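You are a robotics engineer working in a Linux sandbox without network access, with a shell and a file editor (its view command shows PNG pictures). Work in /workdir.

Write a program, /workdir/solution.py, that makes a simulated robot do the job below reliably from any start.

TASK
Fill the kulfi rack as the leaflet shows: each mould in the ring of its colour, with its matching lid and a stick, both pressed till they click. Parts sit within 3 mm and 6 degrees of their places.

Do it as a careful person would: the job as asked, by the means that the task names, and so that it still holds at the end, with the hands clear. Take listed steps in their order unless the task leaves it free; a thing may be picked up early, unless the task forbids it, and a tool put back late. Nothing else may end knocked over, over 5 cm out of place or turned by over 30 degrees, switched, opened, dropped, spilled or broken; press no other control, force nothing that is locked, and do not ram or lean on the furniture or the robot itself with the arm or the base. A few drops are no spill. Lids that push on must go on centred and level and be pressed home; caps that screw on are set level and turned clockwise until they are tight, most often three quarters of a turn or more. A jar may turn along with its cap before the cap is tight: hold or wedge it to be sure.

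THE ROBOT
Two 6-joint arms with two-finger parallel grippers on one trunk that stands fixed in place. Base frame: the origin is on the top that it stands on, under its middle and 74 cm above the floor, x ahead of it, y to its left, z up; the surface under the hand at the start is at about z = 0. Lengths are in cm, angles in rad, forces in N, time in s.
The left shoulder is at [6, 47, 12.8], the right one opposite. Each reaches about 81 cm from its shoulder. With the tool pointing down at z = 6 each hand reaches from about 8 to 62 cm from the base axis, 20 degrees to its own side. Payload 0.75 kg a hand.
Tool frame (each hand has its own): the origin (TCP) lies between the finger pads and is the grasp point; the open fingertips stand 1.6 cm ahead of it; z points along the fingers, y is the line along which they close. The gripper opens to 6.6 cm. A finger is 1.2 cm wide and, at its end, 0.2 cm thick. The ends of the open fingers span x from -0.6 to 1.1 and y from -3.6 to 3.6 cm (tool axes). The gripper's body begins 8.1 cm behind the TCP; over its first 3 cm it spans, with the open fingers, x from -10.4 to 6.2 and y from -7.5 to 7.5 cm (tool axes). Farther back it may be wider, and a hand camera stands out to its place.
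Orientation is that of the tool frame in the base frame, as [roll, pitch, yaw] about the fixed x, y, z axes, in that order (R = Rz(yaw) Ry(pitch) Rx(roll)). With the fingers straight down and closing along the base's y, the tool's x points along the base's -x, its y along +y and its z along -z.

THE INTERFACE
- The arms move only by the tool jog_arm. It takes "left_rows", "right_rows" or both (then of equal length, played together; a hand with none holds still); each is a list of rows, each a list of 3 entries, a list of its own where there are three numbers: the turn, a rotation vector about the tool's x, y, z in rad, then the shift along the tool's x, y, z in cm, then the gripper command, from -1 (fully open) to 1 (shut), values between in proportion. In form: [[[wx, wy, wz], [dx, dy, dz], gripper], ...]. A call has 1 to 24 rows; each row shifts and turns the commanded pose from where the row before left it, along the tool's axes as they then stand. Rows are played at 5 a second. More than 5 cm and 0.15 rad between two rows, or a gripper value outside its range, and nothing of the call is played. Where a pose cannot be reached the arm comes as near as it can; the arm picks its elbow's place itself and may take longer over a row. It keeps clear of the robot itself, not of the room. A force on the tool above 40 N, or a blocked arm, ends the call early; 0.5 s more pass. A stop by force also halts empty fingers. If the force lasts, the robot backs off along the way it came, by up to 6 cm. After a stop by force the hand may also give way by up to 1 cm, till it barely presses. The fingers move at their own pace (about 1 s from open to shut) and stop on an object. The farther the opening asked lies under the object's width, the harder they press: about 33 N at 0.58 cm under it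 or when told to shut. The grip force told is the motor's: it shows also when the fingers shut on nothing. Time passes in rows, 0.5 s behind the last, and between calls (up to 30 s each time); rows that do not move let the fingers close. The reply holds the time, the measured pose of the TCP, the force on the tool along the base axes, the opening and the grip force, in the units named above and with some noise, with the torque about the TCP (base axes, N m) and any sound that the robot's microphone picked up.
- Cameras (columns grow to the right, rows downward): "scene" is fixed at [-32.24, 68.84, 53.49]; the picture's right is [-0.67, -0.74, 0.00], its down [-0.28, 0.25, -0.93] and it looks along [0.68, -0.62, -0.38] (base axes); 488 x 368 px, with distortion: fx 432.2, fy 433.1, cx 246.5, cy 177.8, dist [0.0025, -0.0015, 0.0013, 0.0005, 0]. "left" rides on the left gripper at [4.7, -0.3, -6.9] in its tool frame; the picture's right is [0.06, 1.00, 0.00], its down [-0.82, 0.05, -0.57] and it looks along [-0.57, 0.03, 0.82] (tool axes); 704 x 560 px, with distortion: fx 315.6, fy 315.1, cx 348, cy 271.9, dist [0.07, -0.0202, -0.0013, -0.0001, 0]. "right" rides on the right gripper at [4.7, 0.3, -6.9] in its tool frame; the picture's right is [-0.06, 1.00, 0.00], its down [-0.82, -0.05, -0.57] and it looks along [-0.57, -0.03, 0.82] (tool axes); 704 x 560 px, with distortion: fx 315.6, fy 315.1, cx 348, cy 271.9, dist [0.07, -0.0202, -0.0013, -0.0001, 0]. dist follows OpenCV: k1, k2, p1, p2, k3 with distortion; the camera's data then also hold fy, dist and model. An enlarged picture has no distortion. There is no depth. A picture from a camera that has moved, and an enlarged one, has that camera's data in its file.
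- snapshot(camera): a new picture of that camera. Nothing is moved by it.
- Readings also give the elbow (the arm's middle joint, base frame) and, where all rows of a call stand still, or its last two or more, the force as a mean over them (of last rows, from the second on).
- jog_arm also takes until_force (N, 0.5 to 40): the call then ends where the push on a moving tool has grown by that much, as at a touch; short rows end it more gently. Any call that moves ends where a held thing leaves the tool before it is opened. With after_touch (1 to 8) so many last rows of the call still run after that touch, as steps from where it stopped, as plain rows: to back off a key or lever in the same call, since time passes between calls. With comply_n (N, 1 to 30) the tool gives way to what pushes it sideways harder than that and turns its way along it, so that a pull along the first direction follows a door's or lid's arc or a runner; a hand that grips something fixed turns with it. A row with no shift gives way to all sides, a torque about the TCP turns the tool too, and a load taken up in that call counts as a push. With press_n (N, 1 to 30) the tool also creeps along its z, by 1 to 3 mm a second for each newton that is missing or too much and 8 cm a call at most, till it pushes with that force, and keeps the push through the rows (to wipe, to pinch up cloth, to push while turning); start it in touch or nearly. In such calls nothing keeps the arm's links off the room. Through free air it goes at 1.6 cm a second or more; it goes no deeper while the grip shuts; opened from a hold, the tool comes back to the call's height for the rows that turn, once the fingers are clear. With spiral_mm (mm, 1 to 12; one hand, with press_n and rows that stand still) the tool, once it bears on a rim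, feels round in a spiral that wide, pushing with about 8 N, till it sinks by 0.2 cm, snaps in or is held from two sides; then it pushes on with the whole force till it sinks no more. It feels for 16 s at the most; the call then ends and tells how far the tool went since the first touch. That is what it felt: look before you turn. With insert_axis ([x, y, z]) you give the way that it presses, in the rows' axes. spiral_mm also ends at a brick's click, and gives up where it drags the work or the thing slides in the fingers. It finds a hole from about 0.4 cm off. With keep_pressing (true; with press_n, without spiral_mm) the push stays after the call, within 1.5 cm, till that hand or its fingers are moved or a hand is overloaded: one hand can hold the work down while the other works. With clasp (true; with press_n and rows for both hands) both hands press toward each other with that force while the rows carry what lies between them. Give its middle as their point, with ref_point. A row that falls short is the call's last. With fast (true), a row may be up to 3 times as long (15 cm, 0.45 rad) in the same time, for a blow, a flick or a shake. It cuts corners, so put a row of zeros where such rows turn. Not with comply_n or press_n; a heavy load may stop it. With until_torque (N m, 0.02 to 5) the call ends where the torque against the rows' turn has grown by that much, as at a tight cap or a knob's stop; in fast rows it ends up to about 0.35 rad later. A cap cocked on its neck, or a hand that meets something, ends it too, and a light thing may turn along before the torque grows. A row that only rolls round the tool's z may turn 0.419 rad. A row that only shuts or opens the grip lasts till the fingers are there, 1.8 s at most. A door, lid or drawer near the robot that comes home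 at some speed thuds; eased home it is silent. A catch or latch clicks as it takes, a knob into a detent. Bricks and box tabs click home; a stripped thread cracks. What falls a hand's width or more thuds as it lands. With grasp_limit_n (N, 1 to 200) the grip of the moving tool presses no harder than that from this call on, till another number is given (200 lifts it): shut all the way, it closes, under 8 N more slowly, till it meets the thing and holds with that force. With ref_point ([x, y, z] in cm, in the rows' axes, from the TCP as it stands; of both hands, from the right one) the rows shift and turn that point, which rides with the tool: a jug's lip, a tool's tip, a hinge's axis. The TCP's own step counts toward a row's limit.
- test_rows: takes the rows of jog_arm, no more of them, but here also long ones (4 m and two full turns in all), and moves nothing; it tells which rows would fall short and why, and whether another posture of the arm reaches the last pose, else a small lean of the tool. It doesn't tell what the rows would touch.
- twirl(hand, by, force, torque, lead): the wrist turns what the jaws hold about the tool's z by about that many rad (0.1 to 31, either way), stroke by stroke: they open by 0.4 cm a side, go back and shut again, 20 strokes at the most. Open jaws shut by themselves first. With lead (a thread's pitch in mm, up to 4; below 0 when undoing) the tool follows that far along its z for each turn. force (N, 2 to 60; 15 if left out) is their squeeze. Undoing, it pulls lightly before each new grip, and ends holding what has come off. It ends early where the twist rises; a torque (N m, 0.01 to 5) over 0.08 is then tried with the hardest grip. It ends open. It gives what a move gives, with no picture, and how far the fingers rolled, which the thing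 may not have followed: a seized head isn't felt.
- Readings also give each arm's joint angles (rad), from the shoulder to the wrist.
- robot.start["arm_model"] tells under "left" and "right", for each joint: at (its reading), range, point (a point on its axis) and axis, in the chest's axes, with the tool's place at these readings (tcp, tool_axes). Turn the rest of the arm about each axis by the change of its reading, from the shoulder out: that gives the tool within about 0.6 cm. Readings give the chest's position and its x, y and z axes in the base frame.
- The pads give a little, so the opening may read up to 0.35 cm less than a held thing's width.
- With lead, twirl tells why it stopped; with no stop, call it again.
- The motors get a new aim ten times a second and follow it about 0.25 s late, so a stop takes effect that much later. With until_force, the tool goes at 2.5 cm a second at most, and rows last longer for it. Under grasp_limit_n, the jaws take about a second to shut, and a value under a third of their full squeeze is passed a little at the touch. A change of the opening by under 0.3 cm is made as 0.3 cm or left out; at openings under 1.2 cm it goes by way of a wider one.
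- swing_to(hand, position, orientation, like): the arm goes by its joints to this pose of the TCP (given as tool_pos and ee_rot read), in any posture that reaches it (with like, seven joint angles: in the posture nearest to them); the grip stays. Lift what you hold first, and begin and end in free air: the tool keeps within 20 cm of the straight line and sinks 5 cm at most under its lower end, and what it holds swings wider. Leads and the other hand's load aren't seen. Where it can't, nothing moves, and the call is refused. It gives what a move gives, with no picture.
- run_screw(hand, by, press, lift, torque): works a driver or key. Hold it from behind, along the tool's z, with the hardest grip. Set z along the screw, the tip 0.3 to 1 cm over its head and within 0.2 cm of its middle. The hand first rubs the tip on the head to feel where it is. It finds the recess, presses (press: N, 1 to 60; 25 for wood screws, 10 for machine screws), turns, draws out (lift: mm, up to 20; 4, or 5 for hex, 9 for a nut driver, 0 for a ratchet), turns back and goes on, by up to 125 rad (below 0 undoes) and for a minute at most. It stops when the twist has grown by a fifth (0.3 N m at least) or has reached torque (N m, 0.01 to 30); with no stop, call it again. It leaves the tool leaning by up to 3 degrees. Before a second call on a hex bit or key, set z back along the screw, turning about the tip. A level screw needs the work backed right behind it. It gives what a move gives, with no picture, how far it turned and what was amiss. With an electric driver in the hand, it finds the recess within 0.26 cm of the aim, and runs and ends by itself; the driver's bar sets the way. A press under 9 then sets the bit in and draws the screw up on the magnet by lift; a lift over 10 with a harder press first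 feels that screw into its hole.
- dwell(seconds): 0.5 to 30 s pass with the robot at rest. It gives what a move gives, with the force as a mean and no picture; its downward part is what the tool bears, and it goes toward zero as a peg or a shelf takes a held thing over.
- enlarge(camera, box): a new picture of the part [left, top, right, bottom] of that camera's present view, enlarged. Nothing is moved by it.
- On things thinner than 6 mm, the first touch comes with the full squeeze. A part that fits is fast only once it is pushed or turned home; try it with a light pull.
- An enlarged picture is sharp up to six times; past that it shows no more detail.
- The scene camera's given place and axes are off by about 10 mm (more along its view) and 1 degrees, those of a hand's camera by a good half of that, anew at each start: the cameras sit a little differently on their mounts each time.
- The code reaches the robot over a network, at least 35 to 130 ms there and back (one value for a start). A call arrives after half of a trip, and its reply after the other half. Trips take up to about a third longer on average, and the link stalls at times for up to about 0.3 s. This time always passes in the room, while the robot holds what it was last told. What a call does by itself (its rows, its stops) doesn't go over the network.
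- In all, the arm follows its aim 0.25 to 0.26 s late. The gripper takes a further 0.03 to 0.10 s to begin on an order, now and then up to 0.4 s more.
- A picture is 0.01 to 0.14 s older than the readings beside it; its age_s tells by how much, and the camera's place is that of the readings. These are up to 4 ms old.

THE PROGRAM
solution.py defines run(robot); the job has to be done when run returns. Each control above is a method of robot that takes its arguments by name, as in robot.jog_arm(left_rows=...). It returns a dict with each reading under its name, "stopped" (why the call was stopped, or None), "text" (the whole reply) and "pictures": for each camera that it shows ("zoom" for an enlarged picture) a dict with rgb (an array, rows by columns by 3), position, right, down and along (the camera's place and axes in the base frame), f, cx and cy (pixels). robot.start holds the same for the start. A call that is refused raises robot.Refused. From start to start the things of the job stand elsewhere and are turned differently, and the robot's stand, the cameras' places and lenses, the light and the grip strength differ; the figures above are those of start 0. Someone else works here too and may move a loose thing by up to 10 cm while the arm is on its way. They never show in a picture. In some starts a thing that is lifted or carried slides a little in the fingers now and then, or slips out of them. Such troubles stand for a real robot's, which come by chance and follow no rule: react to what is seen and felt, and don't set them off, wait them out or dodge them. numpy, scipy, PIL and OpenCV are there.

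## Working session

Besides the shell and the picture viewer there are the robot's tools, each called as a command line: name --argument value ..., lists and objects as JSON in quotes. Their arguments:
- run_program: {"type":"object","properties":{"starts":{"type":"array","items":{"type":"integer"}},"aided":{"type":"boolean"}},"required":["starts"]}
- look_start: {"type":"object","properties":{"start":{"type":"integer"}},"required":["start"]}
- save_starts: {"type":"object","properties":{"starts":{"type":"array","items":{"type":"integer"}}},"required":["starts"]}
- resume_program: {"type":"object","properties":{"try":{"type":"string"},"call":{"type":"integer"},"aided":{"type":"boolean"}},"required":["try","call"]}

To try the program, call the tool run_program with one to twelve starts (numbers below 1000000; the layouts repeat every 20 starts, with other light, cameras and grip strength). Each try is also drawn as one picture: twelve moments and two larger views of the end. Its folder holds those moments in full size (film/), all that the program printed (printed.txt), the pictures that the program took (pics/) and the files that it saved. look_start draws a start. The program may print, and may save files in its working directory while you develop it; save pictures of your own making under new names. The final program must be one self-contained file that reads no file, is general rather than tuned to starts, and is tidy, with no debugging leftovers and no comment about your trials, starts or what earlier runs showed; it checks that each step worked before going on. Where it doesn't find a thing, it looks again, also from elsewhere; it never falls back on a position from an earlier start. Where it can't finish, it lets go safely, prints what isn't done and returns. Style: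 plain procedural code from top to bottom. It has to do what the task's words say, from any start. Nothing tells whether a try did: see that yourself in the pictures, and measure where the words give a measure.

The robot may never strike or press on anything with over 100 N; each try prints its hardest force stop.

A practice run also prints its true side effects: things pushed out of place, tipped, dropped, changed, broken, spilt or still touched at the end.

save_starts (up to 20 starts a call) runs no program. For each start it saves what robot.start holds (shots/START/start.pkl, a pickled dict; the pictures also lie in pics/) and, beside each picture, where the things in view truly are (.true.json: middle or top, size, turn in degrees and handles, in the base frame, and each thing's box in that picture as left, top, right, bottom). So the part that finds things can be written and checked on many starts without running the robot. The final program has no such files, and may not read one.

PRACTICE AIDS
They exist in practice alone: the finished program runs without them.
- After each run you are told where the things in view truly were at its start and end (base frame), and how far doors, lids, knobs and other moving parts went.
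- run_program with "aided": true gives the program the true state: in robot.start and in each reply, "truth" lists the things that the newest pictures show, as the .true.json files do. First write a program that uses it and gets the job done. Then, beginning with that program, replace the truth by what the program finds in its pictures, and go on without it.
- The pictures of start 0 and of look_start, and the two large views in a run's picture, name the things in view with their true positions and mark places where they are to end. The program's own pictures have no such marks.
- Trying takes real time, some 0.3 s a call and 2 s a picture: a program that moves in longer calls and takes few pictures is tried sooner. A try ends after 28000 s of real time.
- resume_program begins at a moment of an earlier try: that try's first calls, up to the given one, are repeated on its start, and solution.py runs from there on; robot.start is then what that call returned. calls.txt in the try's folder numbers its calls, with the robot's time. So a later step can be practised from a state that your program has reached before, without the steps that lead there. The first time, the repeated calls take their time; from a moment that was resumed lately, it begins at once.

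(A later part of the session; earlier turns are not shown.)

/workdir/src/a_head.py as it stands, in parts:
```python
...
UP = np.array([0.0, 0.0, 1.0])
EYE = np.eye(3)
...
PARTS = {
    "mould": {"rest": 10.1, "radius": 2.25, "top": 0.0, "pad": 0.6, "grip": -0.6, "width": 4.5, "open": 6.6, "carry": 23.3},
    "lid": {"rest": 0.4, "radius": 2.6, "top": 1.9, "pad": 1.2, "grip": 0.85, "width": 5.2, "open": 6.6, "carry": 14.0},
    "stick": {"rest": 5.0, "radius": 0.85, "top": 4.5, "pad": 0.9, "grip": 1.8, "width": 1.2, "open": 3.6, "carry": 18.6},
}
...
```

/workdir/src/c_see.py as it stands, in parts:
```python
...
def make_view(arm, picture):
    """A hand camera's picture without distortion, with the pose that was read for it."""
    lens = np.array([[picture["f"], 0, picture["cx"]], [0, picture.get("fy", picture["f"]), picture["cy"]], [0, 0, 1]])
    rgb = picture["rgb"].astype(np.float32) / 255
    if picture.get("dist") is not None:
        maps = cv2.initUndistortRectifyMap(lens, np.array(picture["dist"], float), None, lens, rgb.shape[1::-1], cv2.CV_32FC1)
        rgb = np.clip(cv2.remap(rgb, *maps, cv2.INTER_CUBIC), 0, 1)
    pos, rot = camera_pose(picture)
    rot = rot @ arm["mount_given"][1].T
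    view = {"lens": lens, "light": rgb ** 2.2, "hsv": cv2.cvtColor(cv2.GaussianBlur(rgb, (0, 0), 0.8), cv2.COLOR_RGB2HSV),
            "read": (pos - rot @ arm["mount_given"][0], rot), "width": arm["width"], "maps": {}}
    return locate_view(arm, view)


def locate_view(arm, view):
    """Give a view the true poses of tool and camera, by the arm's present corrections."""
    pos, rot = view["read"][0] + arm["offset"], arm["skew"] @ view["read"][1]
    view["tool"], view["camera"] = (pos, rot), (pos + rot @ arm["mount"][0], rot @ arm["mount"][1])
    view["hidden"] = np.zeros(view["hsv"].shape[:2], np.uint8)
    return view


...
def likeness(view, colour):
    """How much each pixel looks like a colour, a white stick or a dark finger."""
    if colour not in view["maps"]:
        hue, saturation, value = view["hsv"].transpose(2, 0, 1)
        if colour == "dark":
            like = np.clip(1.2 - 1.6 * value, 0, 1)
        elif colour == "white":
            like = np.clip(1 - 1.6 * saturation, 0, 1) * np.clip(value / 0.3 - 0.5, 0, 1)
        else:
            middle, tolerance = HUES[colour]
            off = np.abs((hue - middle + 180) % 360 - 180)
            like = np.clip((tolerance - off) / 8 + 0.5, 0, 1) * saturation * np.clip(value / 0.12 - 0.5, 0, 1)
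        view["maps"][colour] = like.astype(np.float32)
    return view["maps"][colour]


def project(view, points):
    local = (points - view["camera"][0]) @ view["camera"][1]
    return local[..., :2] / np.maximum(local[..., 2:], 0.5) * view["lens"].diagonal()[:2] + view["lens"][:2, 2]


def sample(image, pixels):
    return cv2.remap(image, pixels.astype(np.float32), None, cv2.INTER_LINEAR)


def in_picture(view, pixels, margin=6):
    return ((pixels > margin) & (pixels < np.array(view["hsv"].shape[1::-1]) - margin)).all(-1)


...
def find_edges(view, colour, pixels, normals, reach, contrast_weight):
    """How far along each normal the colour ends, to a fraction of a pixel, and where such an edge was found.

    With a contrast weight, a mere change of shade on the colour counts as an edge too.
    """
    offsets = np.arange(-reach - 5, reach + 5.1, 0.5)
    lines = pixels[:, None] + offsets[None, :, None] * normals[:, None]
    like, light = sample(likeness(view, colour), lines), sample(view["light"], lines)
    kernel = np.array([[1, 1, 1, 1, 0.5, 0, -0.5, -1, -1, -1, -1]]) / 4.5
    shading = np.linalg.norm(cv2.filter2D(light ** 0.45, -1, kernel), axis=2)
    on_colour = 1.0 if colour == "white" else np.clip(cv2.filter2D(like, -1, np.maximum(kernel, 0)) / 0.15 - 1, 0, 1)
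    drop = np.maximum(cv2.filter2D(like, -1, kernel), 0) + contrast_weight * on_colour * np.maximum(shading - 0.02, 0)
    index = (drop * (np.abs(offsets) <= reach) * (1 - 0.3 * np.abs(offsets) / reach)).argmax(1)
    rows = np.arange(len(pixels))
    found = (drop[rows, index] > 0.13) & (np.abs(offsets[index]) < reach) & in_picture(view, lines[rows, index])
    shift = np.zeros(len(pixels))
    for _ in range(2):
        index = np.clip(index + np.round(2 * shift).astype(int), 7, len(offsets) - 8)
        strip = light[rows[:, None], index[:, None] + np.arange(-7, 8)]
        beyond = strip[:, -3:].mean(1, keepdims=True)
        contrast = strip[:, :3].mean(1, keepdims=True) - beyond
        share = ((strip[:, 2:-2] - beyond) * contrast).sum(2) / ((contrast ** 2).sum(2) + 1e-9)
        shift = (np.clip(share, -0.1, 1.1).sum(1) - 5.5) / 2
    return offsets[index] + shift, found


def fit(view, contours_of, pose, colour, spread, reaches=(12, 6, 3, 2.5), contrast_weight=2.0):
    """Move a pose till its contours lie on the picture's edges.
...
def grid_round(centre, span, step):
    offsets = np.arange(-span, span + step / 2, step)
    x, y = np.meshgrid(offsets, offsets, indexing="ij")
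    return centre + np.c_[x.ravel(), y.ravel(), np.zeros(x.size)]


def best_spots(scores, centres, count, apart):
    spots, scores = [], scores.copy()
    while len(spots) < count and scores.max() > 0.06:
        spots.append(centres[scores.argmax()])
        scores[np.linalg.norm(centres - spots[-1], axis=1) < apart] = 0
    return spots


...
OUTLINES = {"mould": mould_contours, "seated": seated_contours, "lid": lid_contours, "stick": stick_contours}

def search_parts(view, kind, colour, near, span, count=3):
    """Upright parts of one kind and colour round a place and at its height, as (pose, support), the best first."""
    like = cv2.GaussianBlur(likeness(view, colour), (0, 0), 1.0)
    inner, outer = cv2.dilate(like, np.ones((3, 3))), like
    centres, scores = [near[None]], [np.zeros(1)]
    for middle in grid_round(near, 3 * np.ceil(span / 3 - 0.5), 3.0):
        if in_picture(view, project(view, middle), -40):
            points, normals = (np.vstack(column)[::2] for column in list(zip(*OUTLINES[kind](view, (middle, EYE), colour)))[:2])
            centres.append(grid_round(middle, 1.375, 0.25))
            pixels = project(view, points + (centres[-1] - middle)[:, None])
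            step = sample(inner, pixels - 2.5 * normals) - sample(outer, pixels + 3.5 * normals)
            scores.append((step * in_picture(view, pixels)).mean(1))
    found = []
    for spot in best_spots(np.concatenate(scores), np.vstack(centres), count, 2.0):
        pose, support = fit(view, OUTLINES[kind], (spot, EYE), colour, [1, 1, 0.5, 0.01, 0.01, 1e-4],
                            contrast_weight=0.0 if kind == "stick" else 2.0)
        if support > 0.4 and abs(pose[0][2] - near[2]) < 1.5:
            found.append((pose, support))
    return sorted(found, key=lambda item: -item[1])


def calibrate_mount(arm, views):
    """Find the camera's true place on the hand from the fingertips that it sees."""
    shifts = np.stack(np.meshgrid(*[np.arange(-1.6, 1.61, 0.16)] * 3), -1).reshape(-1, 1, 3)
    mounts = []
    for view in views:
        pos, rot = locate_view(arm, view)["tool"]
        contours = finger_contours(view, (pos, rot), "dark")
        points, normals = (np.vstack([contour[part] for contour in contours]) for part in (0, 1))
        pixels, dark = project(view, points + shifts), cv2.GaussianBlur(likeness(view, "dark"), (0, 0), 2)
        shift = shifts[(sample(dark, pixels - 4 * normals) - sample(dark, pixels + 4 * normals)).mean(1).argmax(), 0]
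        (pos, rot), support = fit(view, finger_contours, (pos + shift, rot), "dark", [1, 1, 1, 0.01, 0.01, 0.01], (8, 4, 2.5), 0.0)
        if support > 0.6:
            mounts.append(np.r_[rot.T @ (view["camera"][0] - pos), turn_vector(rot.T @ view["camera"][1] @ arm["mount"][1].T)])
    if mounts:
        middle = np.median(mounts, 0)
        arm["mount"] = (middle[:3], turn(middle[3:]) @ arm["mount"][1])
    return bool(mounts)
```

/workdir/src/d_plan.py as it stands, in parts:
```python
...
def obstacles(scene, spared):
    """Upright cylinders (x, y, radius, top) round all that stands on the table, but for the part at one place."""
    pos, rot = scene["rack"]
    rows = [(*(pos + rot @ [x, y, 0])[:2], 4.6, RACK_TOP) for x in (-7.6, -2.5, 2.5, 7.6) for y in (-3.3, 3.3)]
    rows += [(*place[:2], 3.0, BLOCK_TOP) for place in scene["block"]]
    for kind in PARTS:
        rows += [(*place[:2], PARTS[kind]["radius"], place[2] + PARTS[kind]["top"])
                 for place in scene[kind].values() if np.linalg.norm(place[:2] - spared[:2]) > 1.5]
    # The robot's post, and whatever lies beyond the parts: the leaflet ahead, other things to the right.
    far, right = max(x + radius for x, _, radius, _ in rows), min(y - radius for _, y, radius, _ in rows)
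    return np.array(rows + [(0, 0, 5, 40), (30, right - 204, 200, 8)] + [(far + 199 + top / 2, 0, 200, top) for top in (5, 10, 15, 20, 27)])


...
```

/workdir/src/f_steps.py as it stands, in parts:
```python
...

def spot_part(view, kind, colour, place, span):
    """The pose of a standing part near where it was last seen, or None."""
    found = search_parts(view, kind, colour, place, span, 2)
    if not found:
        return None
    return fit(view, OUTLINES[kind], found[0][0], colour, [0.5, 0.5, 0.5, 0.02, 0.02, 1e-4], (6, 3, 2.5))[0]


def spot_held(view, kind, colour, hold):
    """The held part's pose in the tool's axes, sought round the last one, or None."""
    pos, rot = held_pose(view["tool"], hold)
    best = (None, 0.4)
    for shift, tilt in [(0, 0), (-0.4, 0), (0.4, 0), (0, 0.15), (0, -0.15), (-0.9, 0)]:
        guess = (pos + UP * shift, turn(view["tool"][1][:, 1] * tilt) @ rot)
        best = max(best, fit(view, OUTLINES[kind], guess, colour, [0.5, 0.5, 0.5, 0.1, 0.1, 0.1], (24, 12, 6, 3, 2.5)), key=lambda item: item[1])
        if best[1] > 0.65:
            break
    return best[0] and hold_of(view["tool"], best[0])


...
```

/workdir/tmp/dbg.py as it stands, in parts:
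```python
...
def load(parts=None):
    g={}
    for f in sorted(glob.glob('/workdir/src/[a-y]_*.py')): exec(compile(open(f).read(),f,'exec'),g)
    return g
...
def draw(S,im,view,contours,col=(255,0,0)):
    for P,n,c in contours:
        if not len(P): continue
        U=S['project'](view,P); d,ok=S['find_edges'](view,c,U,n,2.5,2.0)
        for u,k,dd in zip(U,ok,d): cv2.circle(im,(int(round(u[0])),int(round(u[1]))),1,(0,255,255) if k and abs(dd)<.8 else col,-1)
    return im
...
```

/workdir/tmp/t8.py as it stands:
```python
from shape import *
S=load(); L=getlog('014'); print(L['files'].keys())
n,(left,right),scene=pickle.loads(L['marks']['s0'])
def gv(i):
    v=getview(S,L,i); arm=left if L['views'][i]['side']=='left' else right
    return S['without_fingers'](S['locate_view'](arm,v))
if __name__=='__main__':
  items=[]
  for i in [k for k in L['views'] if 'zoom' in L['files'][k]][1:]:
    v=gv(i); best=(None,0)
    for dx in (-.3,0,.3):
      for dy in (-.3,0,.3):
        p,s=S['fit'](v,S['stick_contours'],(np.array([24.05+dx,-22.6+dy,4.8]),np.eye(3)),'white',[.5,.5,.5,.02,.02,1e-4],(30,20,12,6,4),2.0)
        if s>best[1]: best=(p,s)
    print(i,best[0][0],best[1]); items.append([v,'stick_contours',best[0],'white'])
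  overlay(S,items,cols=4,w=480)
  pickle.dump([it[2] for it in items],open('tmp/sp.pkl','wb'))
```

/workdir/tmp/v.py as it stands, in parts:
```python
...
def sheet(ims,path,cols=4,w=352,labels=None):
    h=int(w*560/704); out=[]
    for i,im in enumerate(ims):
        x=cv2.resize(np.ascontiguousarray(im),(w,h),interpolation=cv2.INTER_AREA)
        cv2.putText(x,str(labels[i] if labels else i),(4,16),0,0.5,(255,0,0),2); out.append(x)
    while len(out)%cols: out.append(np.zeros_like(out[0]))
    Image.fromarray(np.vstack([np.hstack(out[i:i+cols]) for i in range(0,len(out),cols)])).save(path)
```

View /workdir/tmp/a.png

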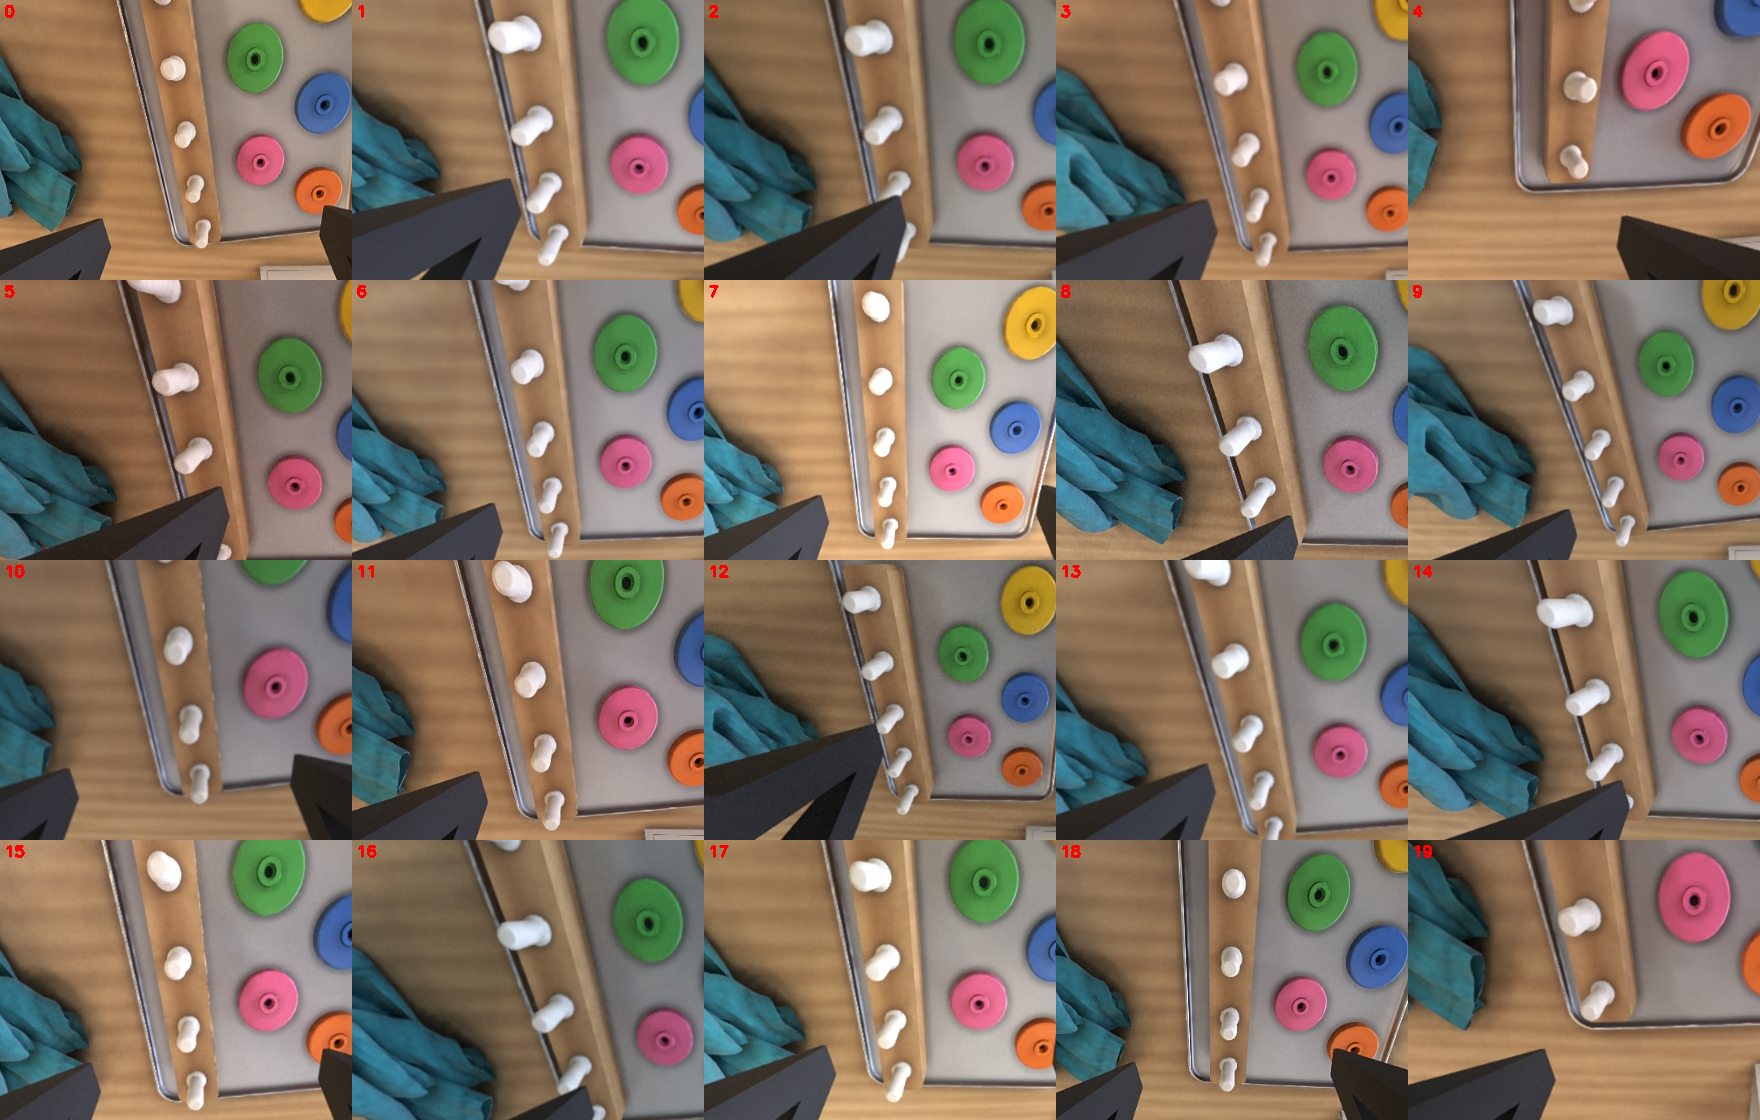

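```bash
cd /workdir && python3 - <<'EOF'
s=open('src/c_see.py').read()
s=s.replace("""            like = np.clip(1 - 1.6 * saturation, 0, 1) * np.clip(value / 0.3 - 0.5, 0, 1)
""","""            like = 0.6 * np.clip((0.48 - saturation) / 0.25, 0, 1) * np.clip(value / 0.2 - 0.5, 0, 1)
""")
a=s.index('def search_parts'); b=s.index('def calibrate_mount')
s=s[:a]+'''def outline_steps(view, colour, pixels, normals, gap):
    """How clearly a colour ends at these pixels. The sticks take on the shade round them, so there any contrast counts."""
    inside, outside = pixels - gap * normals, pixels + (gap + 1) * normals
    like = sample(likeness(view, colour), inside)
    if colour == "white":
        contrast = np.linalg.norm(sample(view["rgb"], inside) - sample(view["rgb"], outside), axis=-1)
        return like * np.minimum(contrast / 0.25, 1)
    return like - sample(likeness(view, colour), outside)


def search_parts(view, kind, colour, near, span, count=3):
    """Upright parts of one kind and colour round a place and at its height, as (pose, support), the best first."""
    centres, scores = [near[None]], [np.zeros(1)]
    for middle in grid_round(near, 3 * np.ceil(span / 3 - 0.5), 3.0):
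        if in_picture(view, project(view, middle), -40):
            points, normals = (np.vstack(column)[::2] for column in list(zip(*OUTLINES[kind](view, (middle, EYE), colour)))[:2])
            centres.append(grid_round(middle, 1.4, 0.2))
            pixels = project(view, points + (centres[-1] - middle)[:, None])
            gap = max(2.0, 0.14 * view["lens"][0, 0] / np.linalg.norm(middle - view["camera"][0]))
            shown = in_picture(view, pixels) & (sample(view["hidden"], pixels) == 0)
            scores.append((outline_steps(view, colour, pixels, normals, gap) * shown).mean(1))
    found = []
    for spot in best_spots(np.concatenate(scores), np.vstack(centres), count, PARTS[kind]["radius"] * 0.8):
        pose, support = fit(view, OUTLINES[kind], (spot, EYE), colour, [1, 1, 0.5, 0.02, 0.02, 1e-4], (10, 6, 3, 2.5))
        if support > 0.4 and abs(pose[0][2] - near[2]) < 1.5:
            found.append((pose, support))
    return sorted(found, key=lambda item: -item[1])


'''+s[b:]
s=s.replace('''    view = {"lens": lens, "light": rgb ** 2.2, "hsv": cv2.cvtColor(cv2.GaussianBlur(rgb, (0, 0), 0.8), cv2.COLOR_RGB2HSV),
''','''    smooth = cv2.GaussianBlur(rgb, (0, 0), 0.8)
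    view = {"lens": lens, "light": rgb ** 2.2, "rgb": smooth, "hsv": cv2.cvtColor(smooth, cv2.COLOR_RGB2HSV),
''')
open('src/c_see.py','w').write(s)
s=open('src/a_head.py').read()
s=s.replace('''    "lid": {''','''    "seated": {"radius": 2.25},
    "lid": {''')
open('src/a_head.py','w').write(s)
s=open('src/d_plan.py').read()
s=s.replace("    for kind in PARTS:\n",'    for kind in ("mould", "lid", "stick"):\n')
open('src/d_plan.py','w').write(s)
EOF
cat > tmp/t11.py <<'EOF'
from t8 import *
ims=[];lab=[]
for i in [k for k in L['views'] if 'zoom' not in L['files'][k]][1:]:
    v=gv(i); t=time.time(); f=S['search_parts'](v,'stick','white',np.array([24.0,-22.6,5]),2.0,4); im=img(v)
    print(i,[(p[0].round(2).tolist(),round(s,2)) for p,s in f],round(time.time()-t,2))
    if f: draw(S,im,v,S['stick_contours'](v,f[0][0],'white'))
    ims.append(im); lab.append(i)
sheet(ims,'tmp/a.png',cols=4,w=480,labels=lab)
for n in range(20):
    st=pickle.load(open(f'shots/{n}/start.pkl','rb')); arm=S['make_arm'](rb(st),'right'); v=S['make_view'](arm,st['pictures']['right']); S['calibrate_mount'](arm,[v]); v=S['without_fingers'](S['locate_view'](arm,v))
    T=np.array([t['centre'] for t in json.load(open(f'shots/{n}/pics/000_right.true.json'))['things'] if 'stick' in t['name']])
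    t=time.time(); f=S['search_parts'](v,'stick','white',np.array([34.0,-24,5]),18,10)
    print(n,len(T),[(round(np.linalg.norm((T-p[0])[:,:2],axis=1).min(),1),round(s,2)) for p,s in f],round(time.time()-t,1))
EOF
python3 tmp/t11.py | sed 's/np.float64//g'
```

```text
dict_keys([390, 389, 387, 386, 382, 381, 379, 378, 372, 371, 369, 368, 366, 365, 361, 357, 356])
361 [] 0.01
365 [([29.11, -23.2, 4.51], (0.83))] 0.04
368 [([24.49, -22.82, 4.53], (0.89)), ([28.97, -23.36, 4.8], (0.73))] 0.05
371 [([24.55, -22.86, 4.96], (0.62)), ([24.96, -22.73, 5.26], (0.44))] 0.05
378 [([24.1, -22.22, 4.87], (0.91)), ([28.73, -22.79, 5.08], (0.67)), ([22.36, -25.75, 5.82], (0.41))] 0.05
381 [([24.17, -22.22, 4.84], (0.89))] 0.05
386 [([24.92, -22.01, 5.12], (0.51)), ([24.98, -21.51, 5.14], (0.49))] 0.05
389 [([25.0, -22.15, 5.36], (0.66))] 0.05
0 5 [((0.4), (1.0)), ((0.5), (0.96)), ((0.4), (0.91)), ((0.6), (0.86)), ((11.9), (0.52)), ((12.8), (0.5)), ((11.5), (0.5)), ((13.1), (0.47)), ((14.0), (0.43)), ((14.6), (0.42))] 0.3
1 5 [((1.1), (0.98)), ((1.0), (0.97)), ((1.0), (0.84)), ((0.9), (0.8)), ((14.0), (0.51)), ((14.3), (0.49)), ((14.6), (0.49)), ((12.5), (0.49)), ((13.6), (0.46))] 0.2
2 5 [((0.8), (0.95)), ((0.7), (0.89)), ((0.8), (0.44)), ((15.5), (0.43)), ((15.4), (0.41))] 0.3
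3 5 [((1.5), (0.84)), ((1.6), (0.79)), ((1.5), (0.76)), ((1.6), (0.75)), ((14.6), (0.49)), ((14.0), (0.49)), ((15.3), (0.46)), ((15.9), (0.43)), ((16.3), (0.43)), ((13.1), (0.42))] 0.3
4 5 [((0.7), (1.0)), ((0.7), (0.91)), ((4.0), (0.51)), ((4.5), (0.43))] 0.2
5 5 [((1.6), (1.0)), ((1.6), (0.98)), ((1.2), (0.98)), ((0.9), (0.53)), ((12.7), (0.51)), ((12.6), (0.51)), ((13.6), (0.49)), ((1.1), (0.47)), ((14.0), (0.42))] 0.2
6 5 [((1.1), (0.85)), ((1.3), (0.81)), ((1.2), (0.8)), ((1.2), (0.78)), ((15.8), (0.43)), ((15.5), (0.43)), ((16.5), (0.42))] 0.3
7 5 [((1.4), (1.0)), ((1.3), (1.0)), ((1.4), (0.96)), ((1.5), (0.88)), ((1.7), (0.81)), ((15.6), (0.52)), ((15.7), (0.52)), ((17.1), (0.51))] 0.3
8 5 [((1.9), (0.95)), ((2.0), (0.77)), ((2.2), (0.72)), ((14.8), (0.64)), ((15.3), (0.64)), ((14.5), (0.63)), ((15.5), (0.6)), ((14.1), (0.59)), ((13.7), (0.56)), ((12.9), (0.45))] 0.2
9 5 [((1.4), (0.92)), ((1.6), (0.82)), ((1.8), (0.79)), ((1.5), (0.75)), ((1.5), (0.75)), ((1.6), (0.74)), ((14.4), (0.61)), ((14.6), (0.55)), ((13.5), (0.53)), ((13.8), (0.5))] 0.2
10 5 [((1.0), (1.0)), ((1.0), (1.0)), ((1.0), (1.0)), ((1.0), (0.98))] 0.2
11 5 [((1.1), (1.0)), ((1.2), (0.98)), ((0.8), (0.96)), ((1.5), (0.92)), ((11.4), (0.51)), ((10.7), (0.49)), ((1.8), (0.48)), ((10.4), (0.45)), ((2.4), (0.44))] 0.2
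12 5 [((2.1), (0.9)), ((2.0), (0.78)), ((1.9), (0.76)), ((2.0), (0.75)), ((1.9), (0.73)), ((18.0), (0.48)), ((18.3), (0.47)), ((16.5), (0.47)), ((17.6), (0.44)), ((17.1), (0.42))] 0.3
13 5 [((0.2), (0.95)), ((0.2), (0.95)), ((0.3), (0.88)), ((0.4), (0.83)), ((0.5), (0.81)), ((8.1), (0.64)), ((9.9), (0.59)), ((9.0), (0.54)), ((14.2), (0.51)), ((2.0), (0.41))] 0.3
14 5 [((1.7), (0.94)), ((1.6), (0.84)), ((1.6), (0.78)), ((16.7), (0.48))] 0.3
15 5 [((1.6), (1.0)), ((1.4), (1.0)), ((1.4), (0.96)), ((1.9), (0.94)), ((1.8), (0.88)), ((2.4), (0.45))] 0.3
16 5 [((1.2), (0.97)), ((1.3), (0.95)), ((13.4), (0.54)), ((13.3), (0.54)), ((12.5), (0.51)), ((14.1), (0.48)), ((14.4), (0.46)), ((16.0), (0.44))] 0.3
17 4 [((0.5), (0.96)), ((0.4), (0.9)), ((0.5), (0.81)), ((0.6), (0.79)), ((1.0), (0.51)), ((1.2), (0.47))] 0.2
18 5 [((0.8), (1.0)), ((1.1), (0.98)), ((0.9), (0.98)), ((0.7), (0.95)), ((2.7), (0.53)), ((2.6), (0.47)), ((3.2), (0.44)), ((3.4), (0.41))] 0.2
19 5 [((0.8), (0.89)), ((0.9), (0.88)), ((0.7), (0.42))] 0.2
```

```bash
cd /workdir && sed -i 's/on_colour = 1.0 if colour == "white" else np.clip/on_colour = np.clip/' src/c_see.py && python3 tmp/t11.py | sed 's/np.float64//g; s/[()]//g'
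```

```text
dict_keys[390, 389, 387, 386, 382, 381, 379, 378, 372, 371, 369, 368, 366, 365, 361, 357, 356]
361 [] 0.0
365 [[29.11, -23.2, 4.51], 0.83, [28.75, -23.3, 4.71], 0.67] 0.05
368 [[24.49, -22.82, 4.53], 0.89, [28.97, -23.36, 4.8], 0.73] 0.04
371 [[24.57, -22.85, 4.93], 0.61, [24.95, -22.73, 5.26], 0.43] 0.05
378 [[24.1, -22.22, 4.87], 0.91, [28.73, -22.79, 5.08], 0.67, [22.36, -25.75, 5.82], 0.41] 0.05
381 [[24.17, -22.22, 4.84], 0.89] 0.05
386 [[24.98, -21.51, 5.14], 0.49, [24.91, -22.08, 5.1], 0.44] 0.05
389 [[25.05, -21.58, 5.3], 0.48] 0.05
0 5 [0.4, 1.0, 0.5, 0.96, 0.4, 0.91, 0.6, 0.86, 11.9, 0.52, 12.8, 0.5, 11.5, 0.5, 13.1, 0.47, 14.0, 0.43, 14.6, 0.42] 0.3
1 5 [1.1, 0.98, 1.0, 0.97, 1.0, 0.84, 0.9, 0.8, 14.0, 0.51, 14.3, 0.49, 14.6, 0.49, 12.5, 0.49, 13.6, 0.46] 0.2
2 5 [0.8, 0.95, 0.7, 0.89, 0.8, 0.44, 15.5, 0.43, 15.4, 0.41] 0.3
3 5 [1.5, 0.84, 1.6, 0.79, 1.5, 0.76, 1.6, 0.75, 14.6, 0.49, 14.0, 0.49, 15.3, 0.46, 15.9, 0.43, 16.3, 0.43, 13.1, 0.42] 0.3
4 5 [0.7, 1.0, 0.7, 0.91, 4.0, 0.51, 4.5, 0.43] 0.2
5 5 [1.6, 1.0, 1.6, 0.98, 1.2, 0.98, 12.7, 0.51, 12.6, 0.51, 0.9, 0.5, 13.6, 0.49] 0.2
6 5 [1.1, 0.85, 1.3, 0.81, 1.2, 0.8, 1.2, 0.78, 15.8, 0.43, 15.5, 0.43, 16.5, 0.42] 0.3
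7 5 [1.4, 1.0, 1.3, 1.0, 1.4, 0.96, 1.5, 0.88, 1.7, 0.81, 15.6, 0.52, 15.7, 0.52, 17.1, 0.51] 0.3
8 5 [1.9, 0.95, 2.0, 0.77, 2.2, 0.72, 14.8, 0.64, 15.3, 0.64, 14.5, 0.63, 15.5, 0.6, 14.1, 0.59, 13.7, 0.56, 12.9, 0.45] 0.3
9 5 [1.4, 0.92, 1.6, 0.82, 1.8, 0.79, 1.5, 0.75, 1.5, 0.75, 1.6, 0.74, 14.4, 0.61, 14.6, 0.55, 13.5, 0.53, 13.8, 0.5] 0.3
10 5 [1.0, 1.0, 1.0, 1.0, 1.0, 1.0, 1.0, 0.98] 0.2
11 5 [1.1, 1.0, 1.2, 0.98, 0.8, 0.96, 1.5, 0.92, 11.4, 0.51, 10.7, 0.49, 1.8, 0.47, 10.4, 0.45, 2.4, 0.44] 0.2
12 5 [2.1, 0.9, 2.0, 0.78, 1.9, 0.76, 2.0, 0.75, 1.9, 0.73, 18.0, 0.48, 18.3, 0.47, 16.5, 0.47, 17.6, 0.44, 17.1, 0.42] 0.3
13 5 [0.2, 0.95, 0.2, 0.95, 0.3, 0.88, 0.4, 0.83, 0.5, 0.81, 8.1, 0.64, 9.9, 0.59, 9.0, 0.54, 14.2, 0.51, 2.0, 0.41] 0.3
14 5 [1.7, 0.94, 1.6, 0.84, 1.6, 0.78, 16.7, 0.48] 0.3
15 5 [1.6, 1.0, 1.4, 1.0, 1.4, 0.96, 1.9, 0.94, 1.8, 0.88] 0.2
16 5 [1.2, 0.97, 1.3, 0.95, 13.4, 0.54, 13.3, 0.54, 12.5, 0.51, 14.1, 0.48, 14.4, 0.46, 16.0, 0.44] 0.3
17 4 [0.5, 0.96, 0.4, 0.9, 0.5, 0.81, 0.6, 0.79, 1.0, 0.51] 0.2
18 5 [0.8, 1.0, 1.1, 0.98, 0.9, 0.98, 0.7, 0.95, 2.7, 0.55, 2.6, 0.47, 3.2, 0.44, 3.4, 0.41] 0.2
19 5 [0.8, 0.89, 0.9, 0.88, 0.7, 0.42] 0.2
```

View /workdir/tmp/a.png

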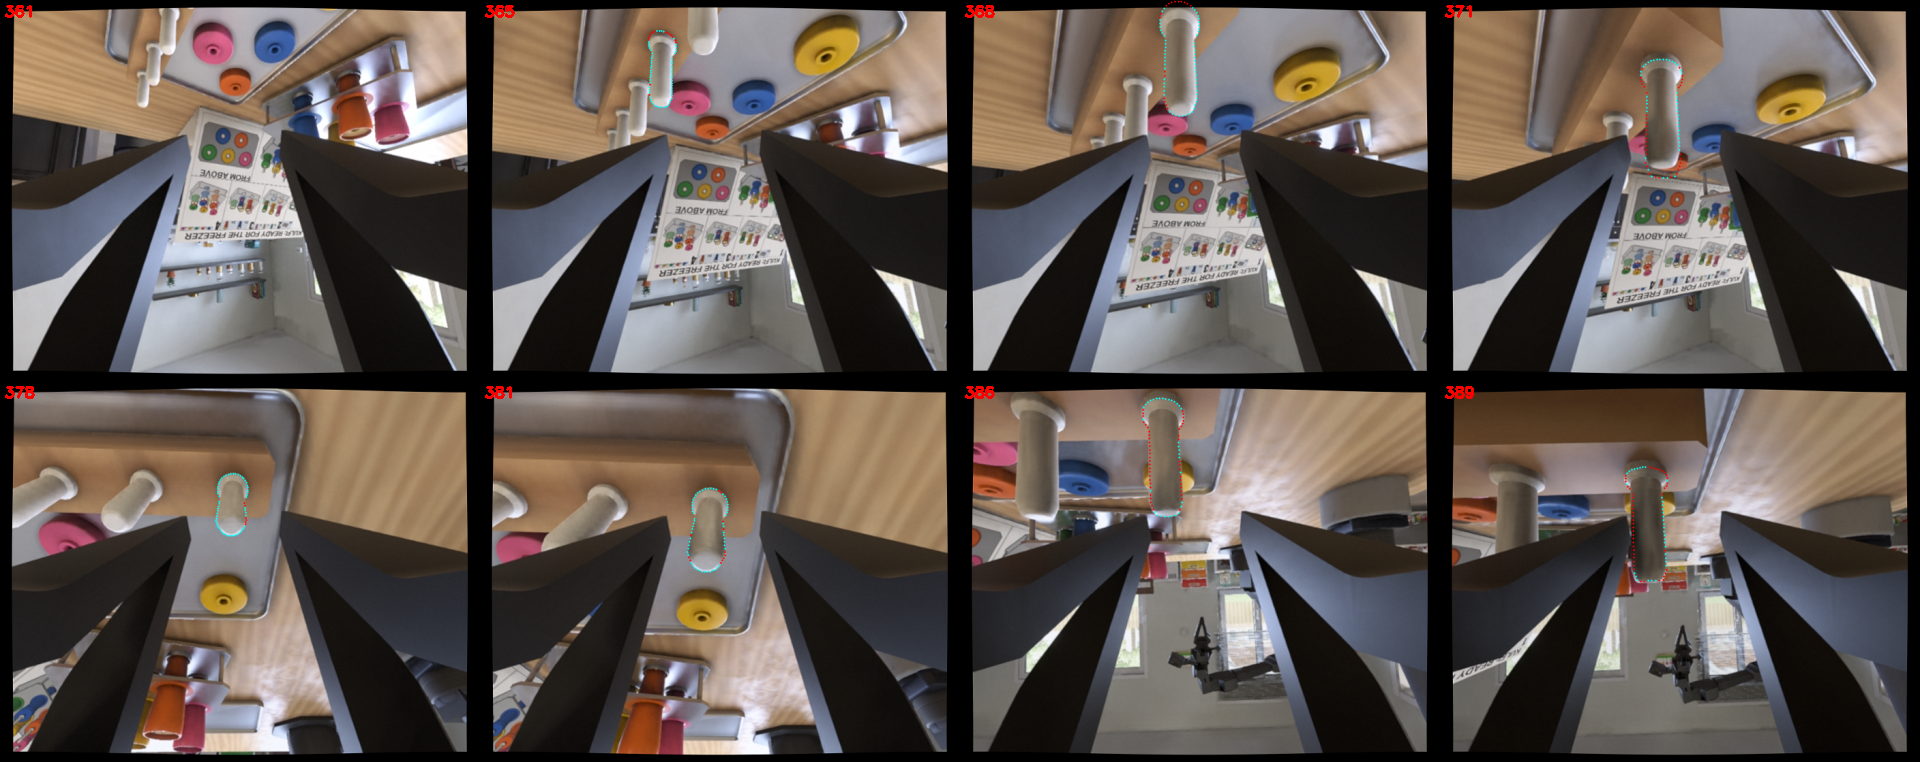

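```bash
cd /workdir && python3 - <<'EOF'
s=open('src/c_see.py').read()
s=s.replace('''    rgb = picture["rgb"].astype(np.float32) / 255
''','''    rgb = picture["rgb"].astype(np.float32) / 255
    border = np.zeros(rgb.shape[:2], np.uint8)
''')
s=s.replace('''        rgb = np.clip(cv2.remap(rgb, *maps, cv2.INTER_CUBIC), 0, 1)
''','''        rgb = np.clip(cv2.remap(rgb, *maps, cv2.INTER_CUBIC, borderMode=cv2.BORDER_REPLICATE), 0, 1)
        border = cv2.dilate(cv2.remap(border, *maps, cv2.INTER_NEAREST, borderValue=1), np.ones((7, 7)))
''')
s=s.replace('''"width": arm["width"], "maps": {}}''','''"width": arm["width"], "hidden": border, "maps": {}}''')
s=s.replace('''    view["hidden"] = np.zeros(view["hsv"].shape[:2], np.uint8)
''','')
s=s.replace('''            scores.append((outline_steps(view, colour, pixels, normals, gap) * shown).mean(1))
''','''            within = np.abs(centres[-1] - near).max(1) < span
            scores.append((outline_steps(view, colour, pixels, normals, gap) * shown).mean(1) * within)
''')
s=s.replace("[1, 1, 0.5, 0.02, 0.02, 1e-4], (10, 6, 3, 2.5))","[1, 1, 0.5, 0.035, 0.035, 1e-4], (8, 5, 3, 2.5))")
open('src/c_see.py','w').write(s)
s=open('src/f_steps.py').read()
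a=s.index('def spot_part'); b=s.index('def spot_held')
s=s[:a]+'''def spot_part(view, kind, colour, place, span, heights=(0, -0.6, 0.6)):
    """The pose of a standing part near where it was last seen, or None."""
    found = [item for height in heights for item in search_parts(view, kind, colour, place + UP * height, span, 2)]
    return max(found, key=lambda item: item[1])[0] if found else None


'''+s[b:]
open('src/f_steps.py','w').write(s)
EOF
cat > tmp/t11.py <<'EOF'
from t8 import *
ims=[];lab=[]
for i in [k for k in L['views'] if 'zoom' not in L['files'][k]][1:]:
    v=gv(i); t=time.time(); f=sorted([x for h in (0,-.6,.6) for x in S['search_parts'](v,'stick','white',np.array([24.0,-22.6,5+h]),2.0,2)],key=lambda x:-x[1]); im=img(v)
    print(i,[(p[0].round(2).tolist(),round(s,2)) for p,s in f[:4]],round(time.time()-t,2), f and np.degrees(f[0][0][1][:2,2]))
    if f: draw(S,im,v,S['stick_contours'](v,f[0][0],'white'))
    ims.append(im[:300,160:540]); lab.append(i)
sheet(ims,'tmp/a.png',cols=4,w=440,labels=lab)
EOF
python3 tmp/t11.py | sed 's/np.float64//g; s/[()]//g'
```

```text
dict_keys[390, 389, 387, 386, 382, 381, 379, 378, 372, 371, 369, 368, 366, 365, 361, 357, 356]
361 [] 0.0 []
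365 [[24.06, -22.94, 6.18], 0.41] 0.08 [0.14 0.07]
368 [[24.43, -22.85, 4.6], 0.93, [24.5, -22.81, 4.55], 0.92, [24.4, -22.86, 4.62], 0.89, [24.28, -22.92, 5.19], 0.55] 0.09 [-1.62 -0.89]
371 [[24.61, -22.84, 4.59], 0.95, [24.58, -22.85, 4.93], 0.65, [25.76, -22.38, 4.19], 0.53, [24.04, -23.05, 5.45], 0.48] 0.1 [-1.77 -0.96]
378 [[24.09, -22.24, 4.95], 0.92, [24.09, -22.23, 4.91], 0.91, [24.1, -22.22, 4.87], 0.91] 0.1 [ 0.   -1.41]
381 [[24.16, -22.23, 4.88], 0.89, [24.17, -22.22, 4.85], 0.87] 0.1 [-0.26 -1.3 ]
386 [[24.93, -22.02, 5.03], 0.58, [24.92, -21.96, 5.55], 0.57, [24.99, -21.51, 5.13], 0.5, [25.03, -21.21, 4.86], 0.49] 0.1 [-0.77 -0.3 ]
389 [] 0.1 []
```

```bash
cd /workdir && sed -i 's|like = 0.6 \* np.clip((0.48 - saturation) / 0.25, 0, 1) \* np.clip(value / 0.2 - 0.5, 0, 1)|like = np.clip((0.5 - saturation) / 0.25, 0, 1) * np.clip(0.3 + 0.4 * value, 0, 0.6)|' src/c_see.py && python3 tmp/t11.py | sed 's/np.float64//g; s/[()]//g'
```

```text
dict_keys[390, 389, 387, 386, 382, 381, 379, 378, 372, 371, 369, 368, 366, 365, 361, 357, 356]
361 [] 0.0 []
365 [] 0.07 []
368 [[24.43, -22.85, 4.6], 0.93, [24.5, -22.81, 4.55], 0.92, [24.4, -22.86, 4.62], 0.89, [24.28, -22.92, 5.19], 0.55] 0.09 [-1.62 -0.89]
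371 [[24.61, -22.84, 4.59], 0.95, [24.54, -22.87, 4.97], 0.65, [25.76, -22.38, 4.19], 0.54, [24.03, -23.05, 5.46], 0.48] 0.1 [-1.74 -0.95]
378 [[24.09, -22.24, 4.94], 0.92, [24.09, -22.23, 4.91], 0.91, [24.1, -22.22, 4.87], 0.91] 0.09 [ 0.01 -1.42]
381 [[24.16, -22.23, 4.88], 0.89, [24.17, -22.22, 4.85], 0.89] 0.1 [-0.27 -1.34]
386 [[24.92, -21.97, 5.55], 0.57, [24.99, -21.51, 5.13], 0.5, [24.92, -22.1, 5.15], 0.49, [25.05, -21.06, 4.74], 0.45] 0.08 [-0.18 -0.35]
389 [[23.45, -22.67, 5.07], 0.41] 0.1 [3.51 0.34]
```

```bash
cd /workdir && cat > tmp/t12.py <<'EOF'
from t8 import *
ims=[]
for i,p,tl in ((386,[24.89,-22.01,5.34],[3.1,-.5]),(389,[25.03,-21.91,5.12],[4.9,-1])):
    v=gv(i); pose=(np.array(p),S['turn'](np.radians([*tl,0])))
    for sp in (.035,.08):
        q,s=S['fit'](v,S['stick_contours'],pose,'white',[1,1,.5,sp,sp,1e-4],(8,5,3,2.5)); print(i,q[0],np.degrees(q[1][:2,2]),s)
    im=img(v); u=S['project'](v,q[0]+[0,0,2]).astype(int); im0=im.copy(); draw(S,im,v,S['stick_contours'](v,q,'white'))
    y=max(0,u[1]-110); ims+= [im0[y:y+220,u[0]-138:u[0]+138],im[y:y+220,u[0]-138:u[0]+138]]
sheet(ims,'tmp/a.png',cols=2,w=800)
EOF
python3 tmp/t12.py
```

```text
dict_keys([390, 389, 387, 386, 382, 381, 379, 378, 372, 371, 369, 368, 366, 365, 361, 357, 356])
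386 [ 24.89 -22.02   5.36] [-0.51 -3.89] 0.7468354430379747
386 [ 24.89 -22.03   5.37] [-0.61 -4.4 ] 0.7435897435897436
389 [ 25.02 -22.04   5.35] [-0.87 -4.84] 0.6862745098039215
389 [ 25.02 -22.04   5.35] [-0.86 -4.72] 0.6862745098039215
```

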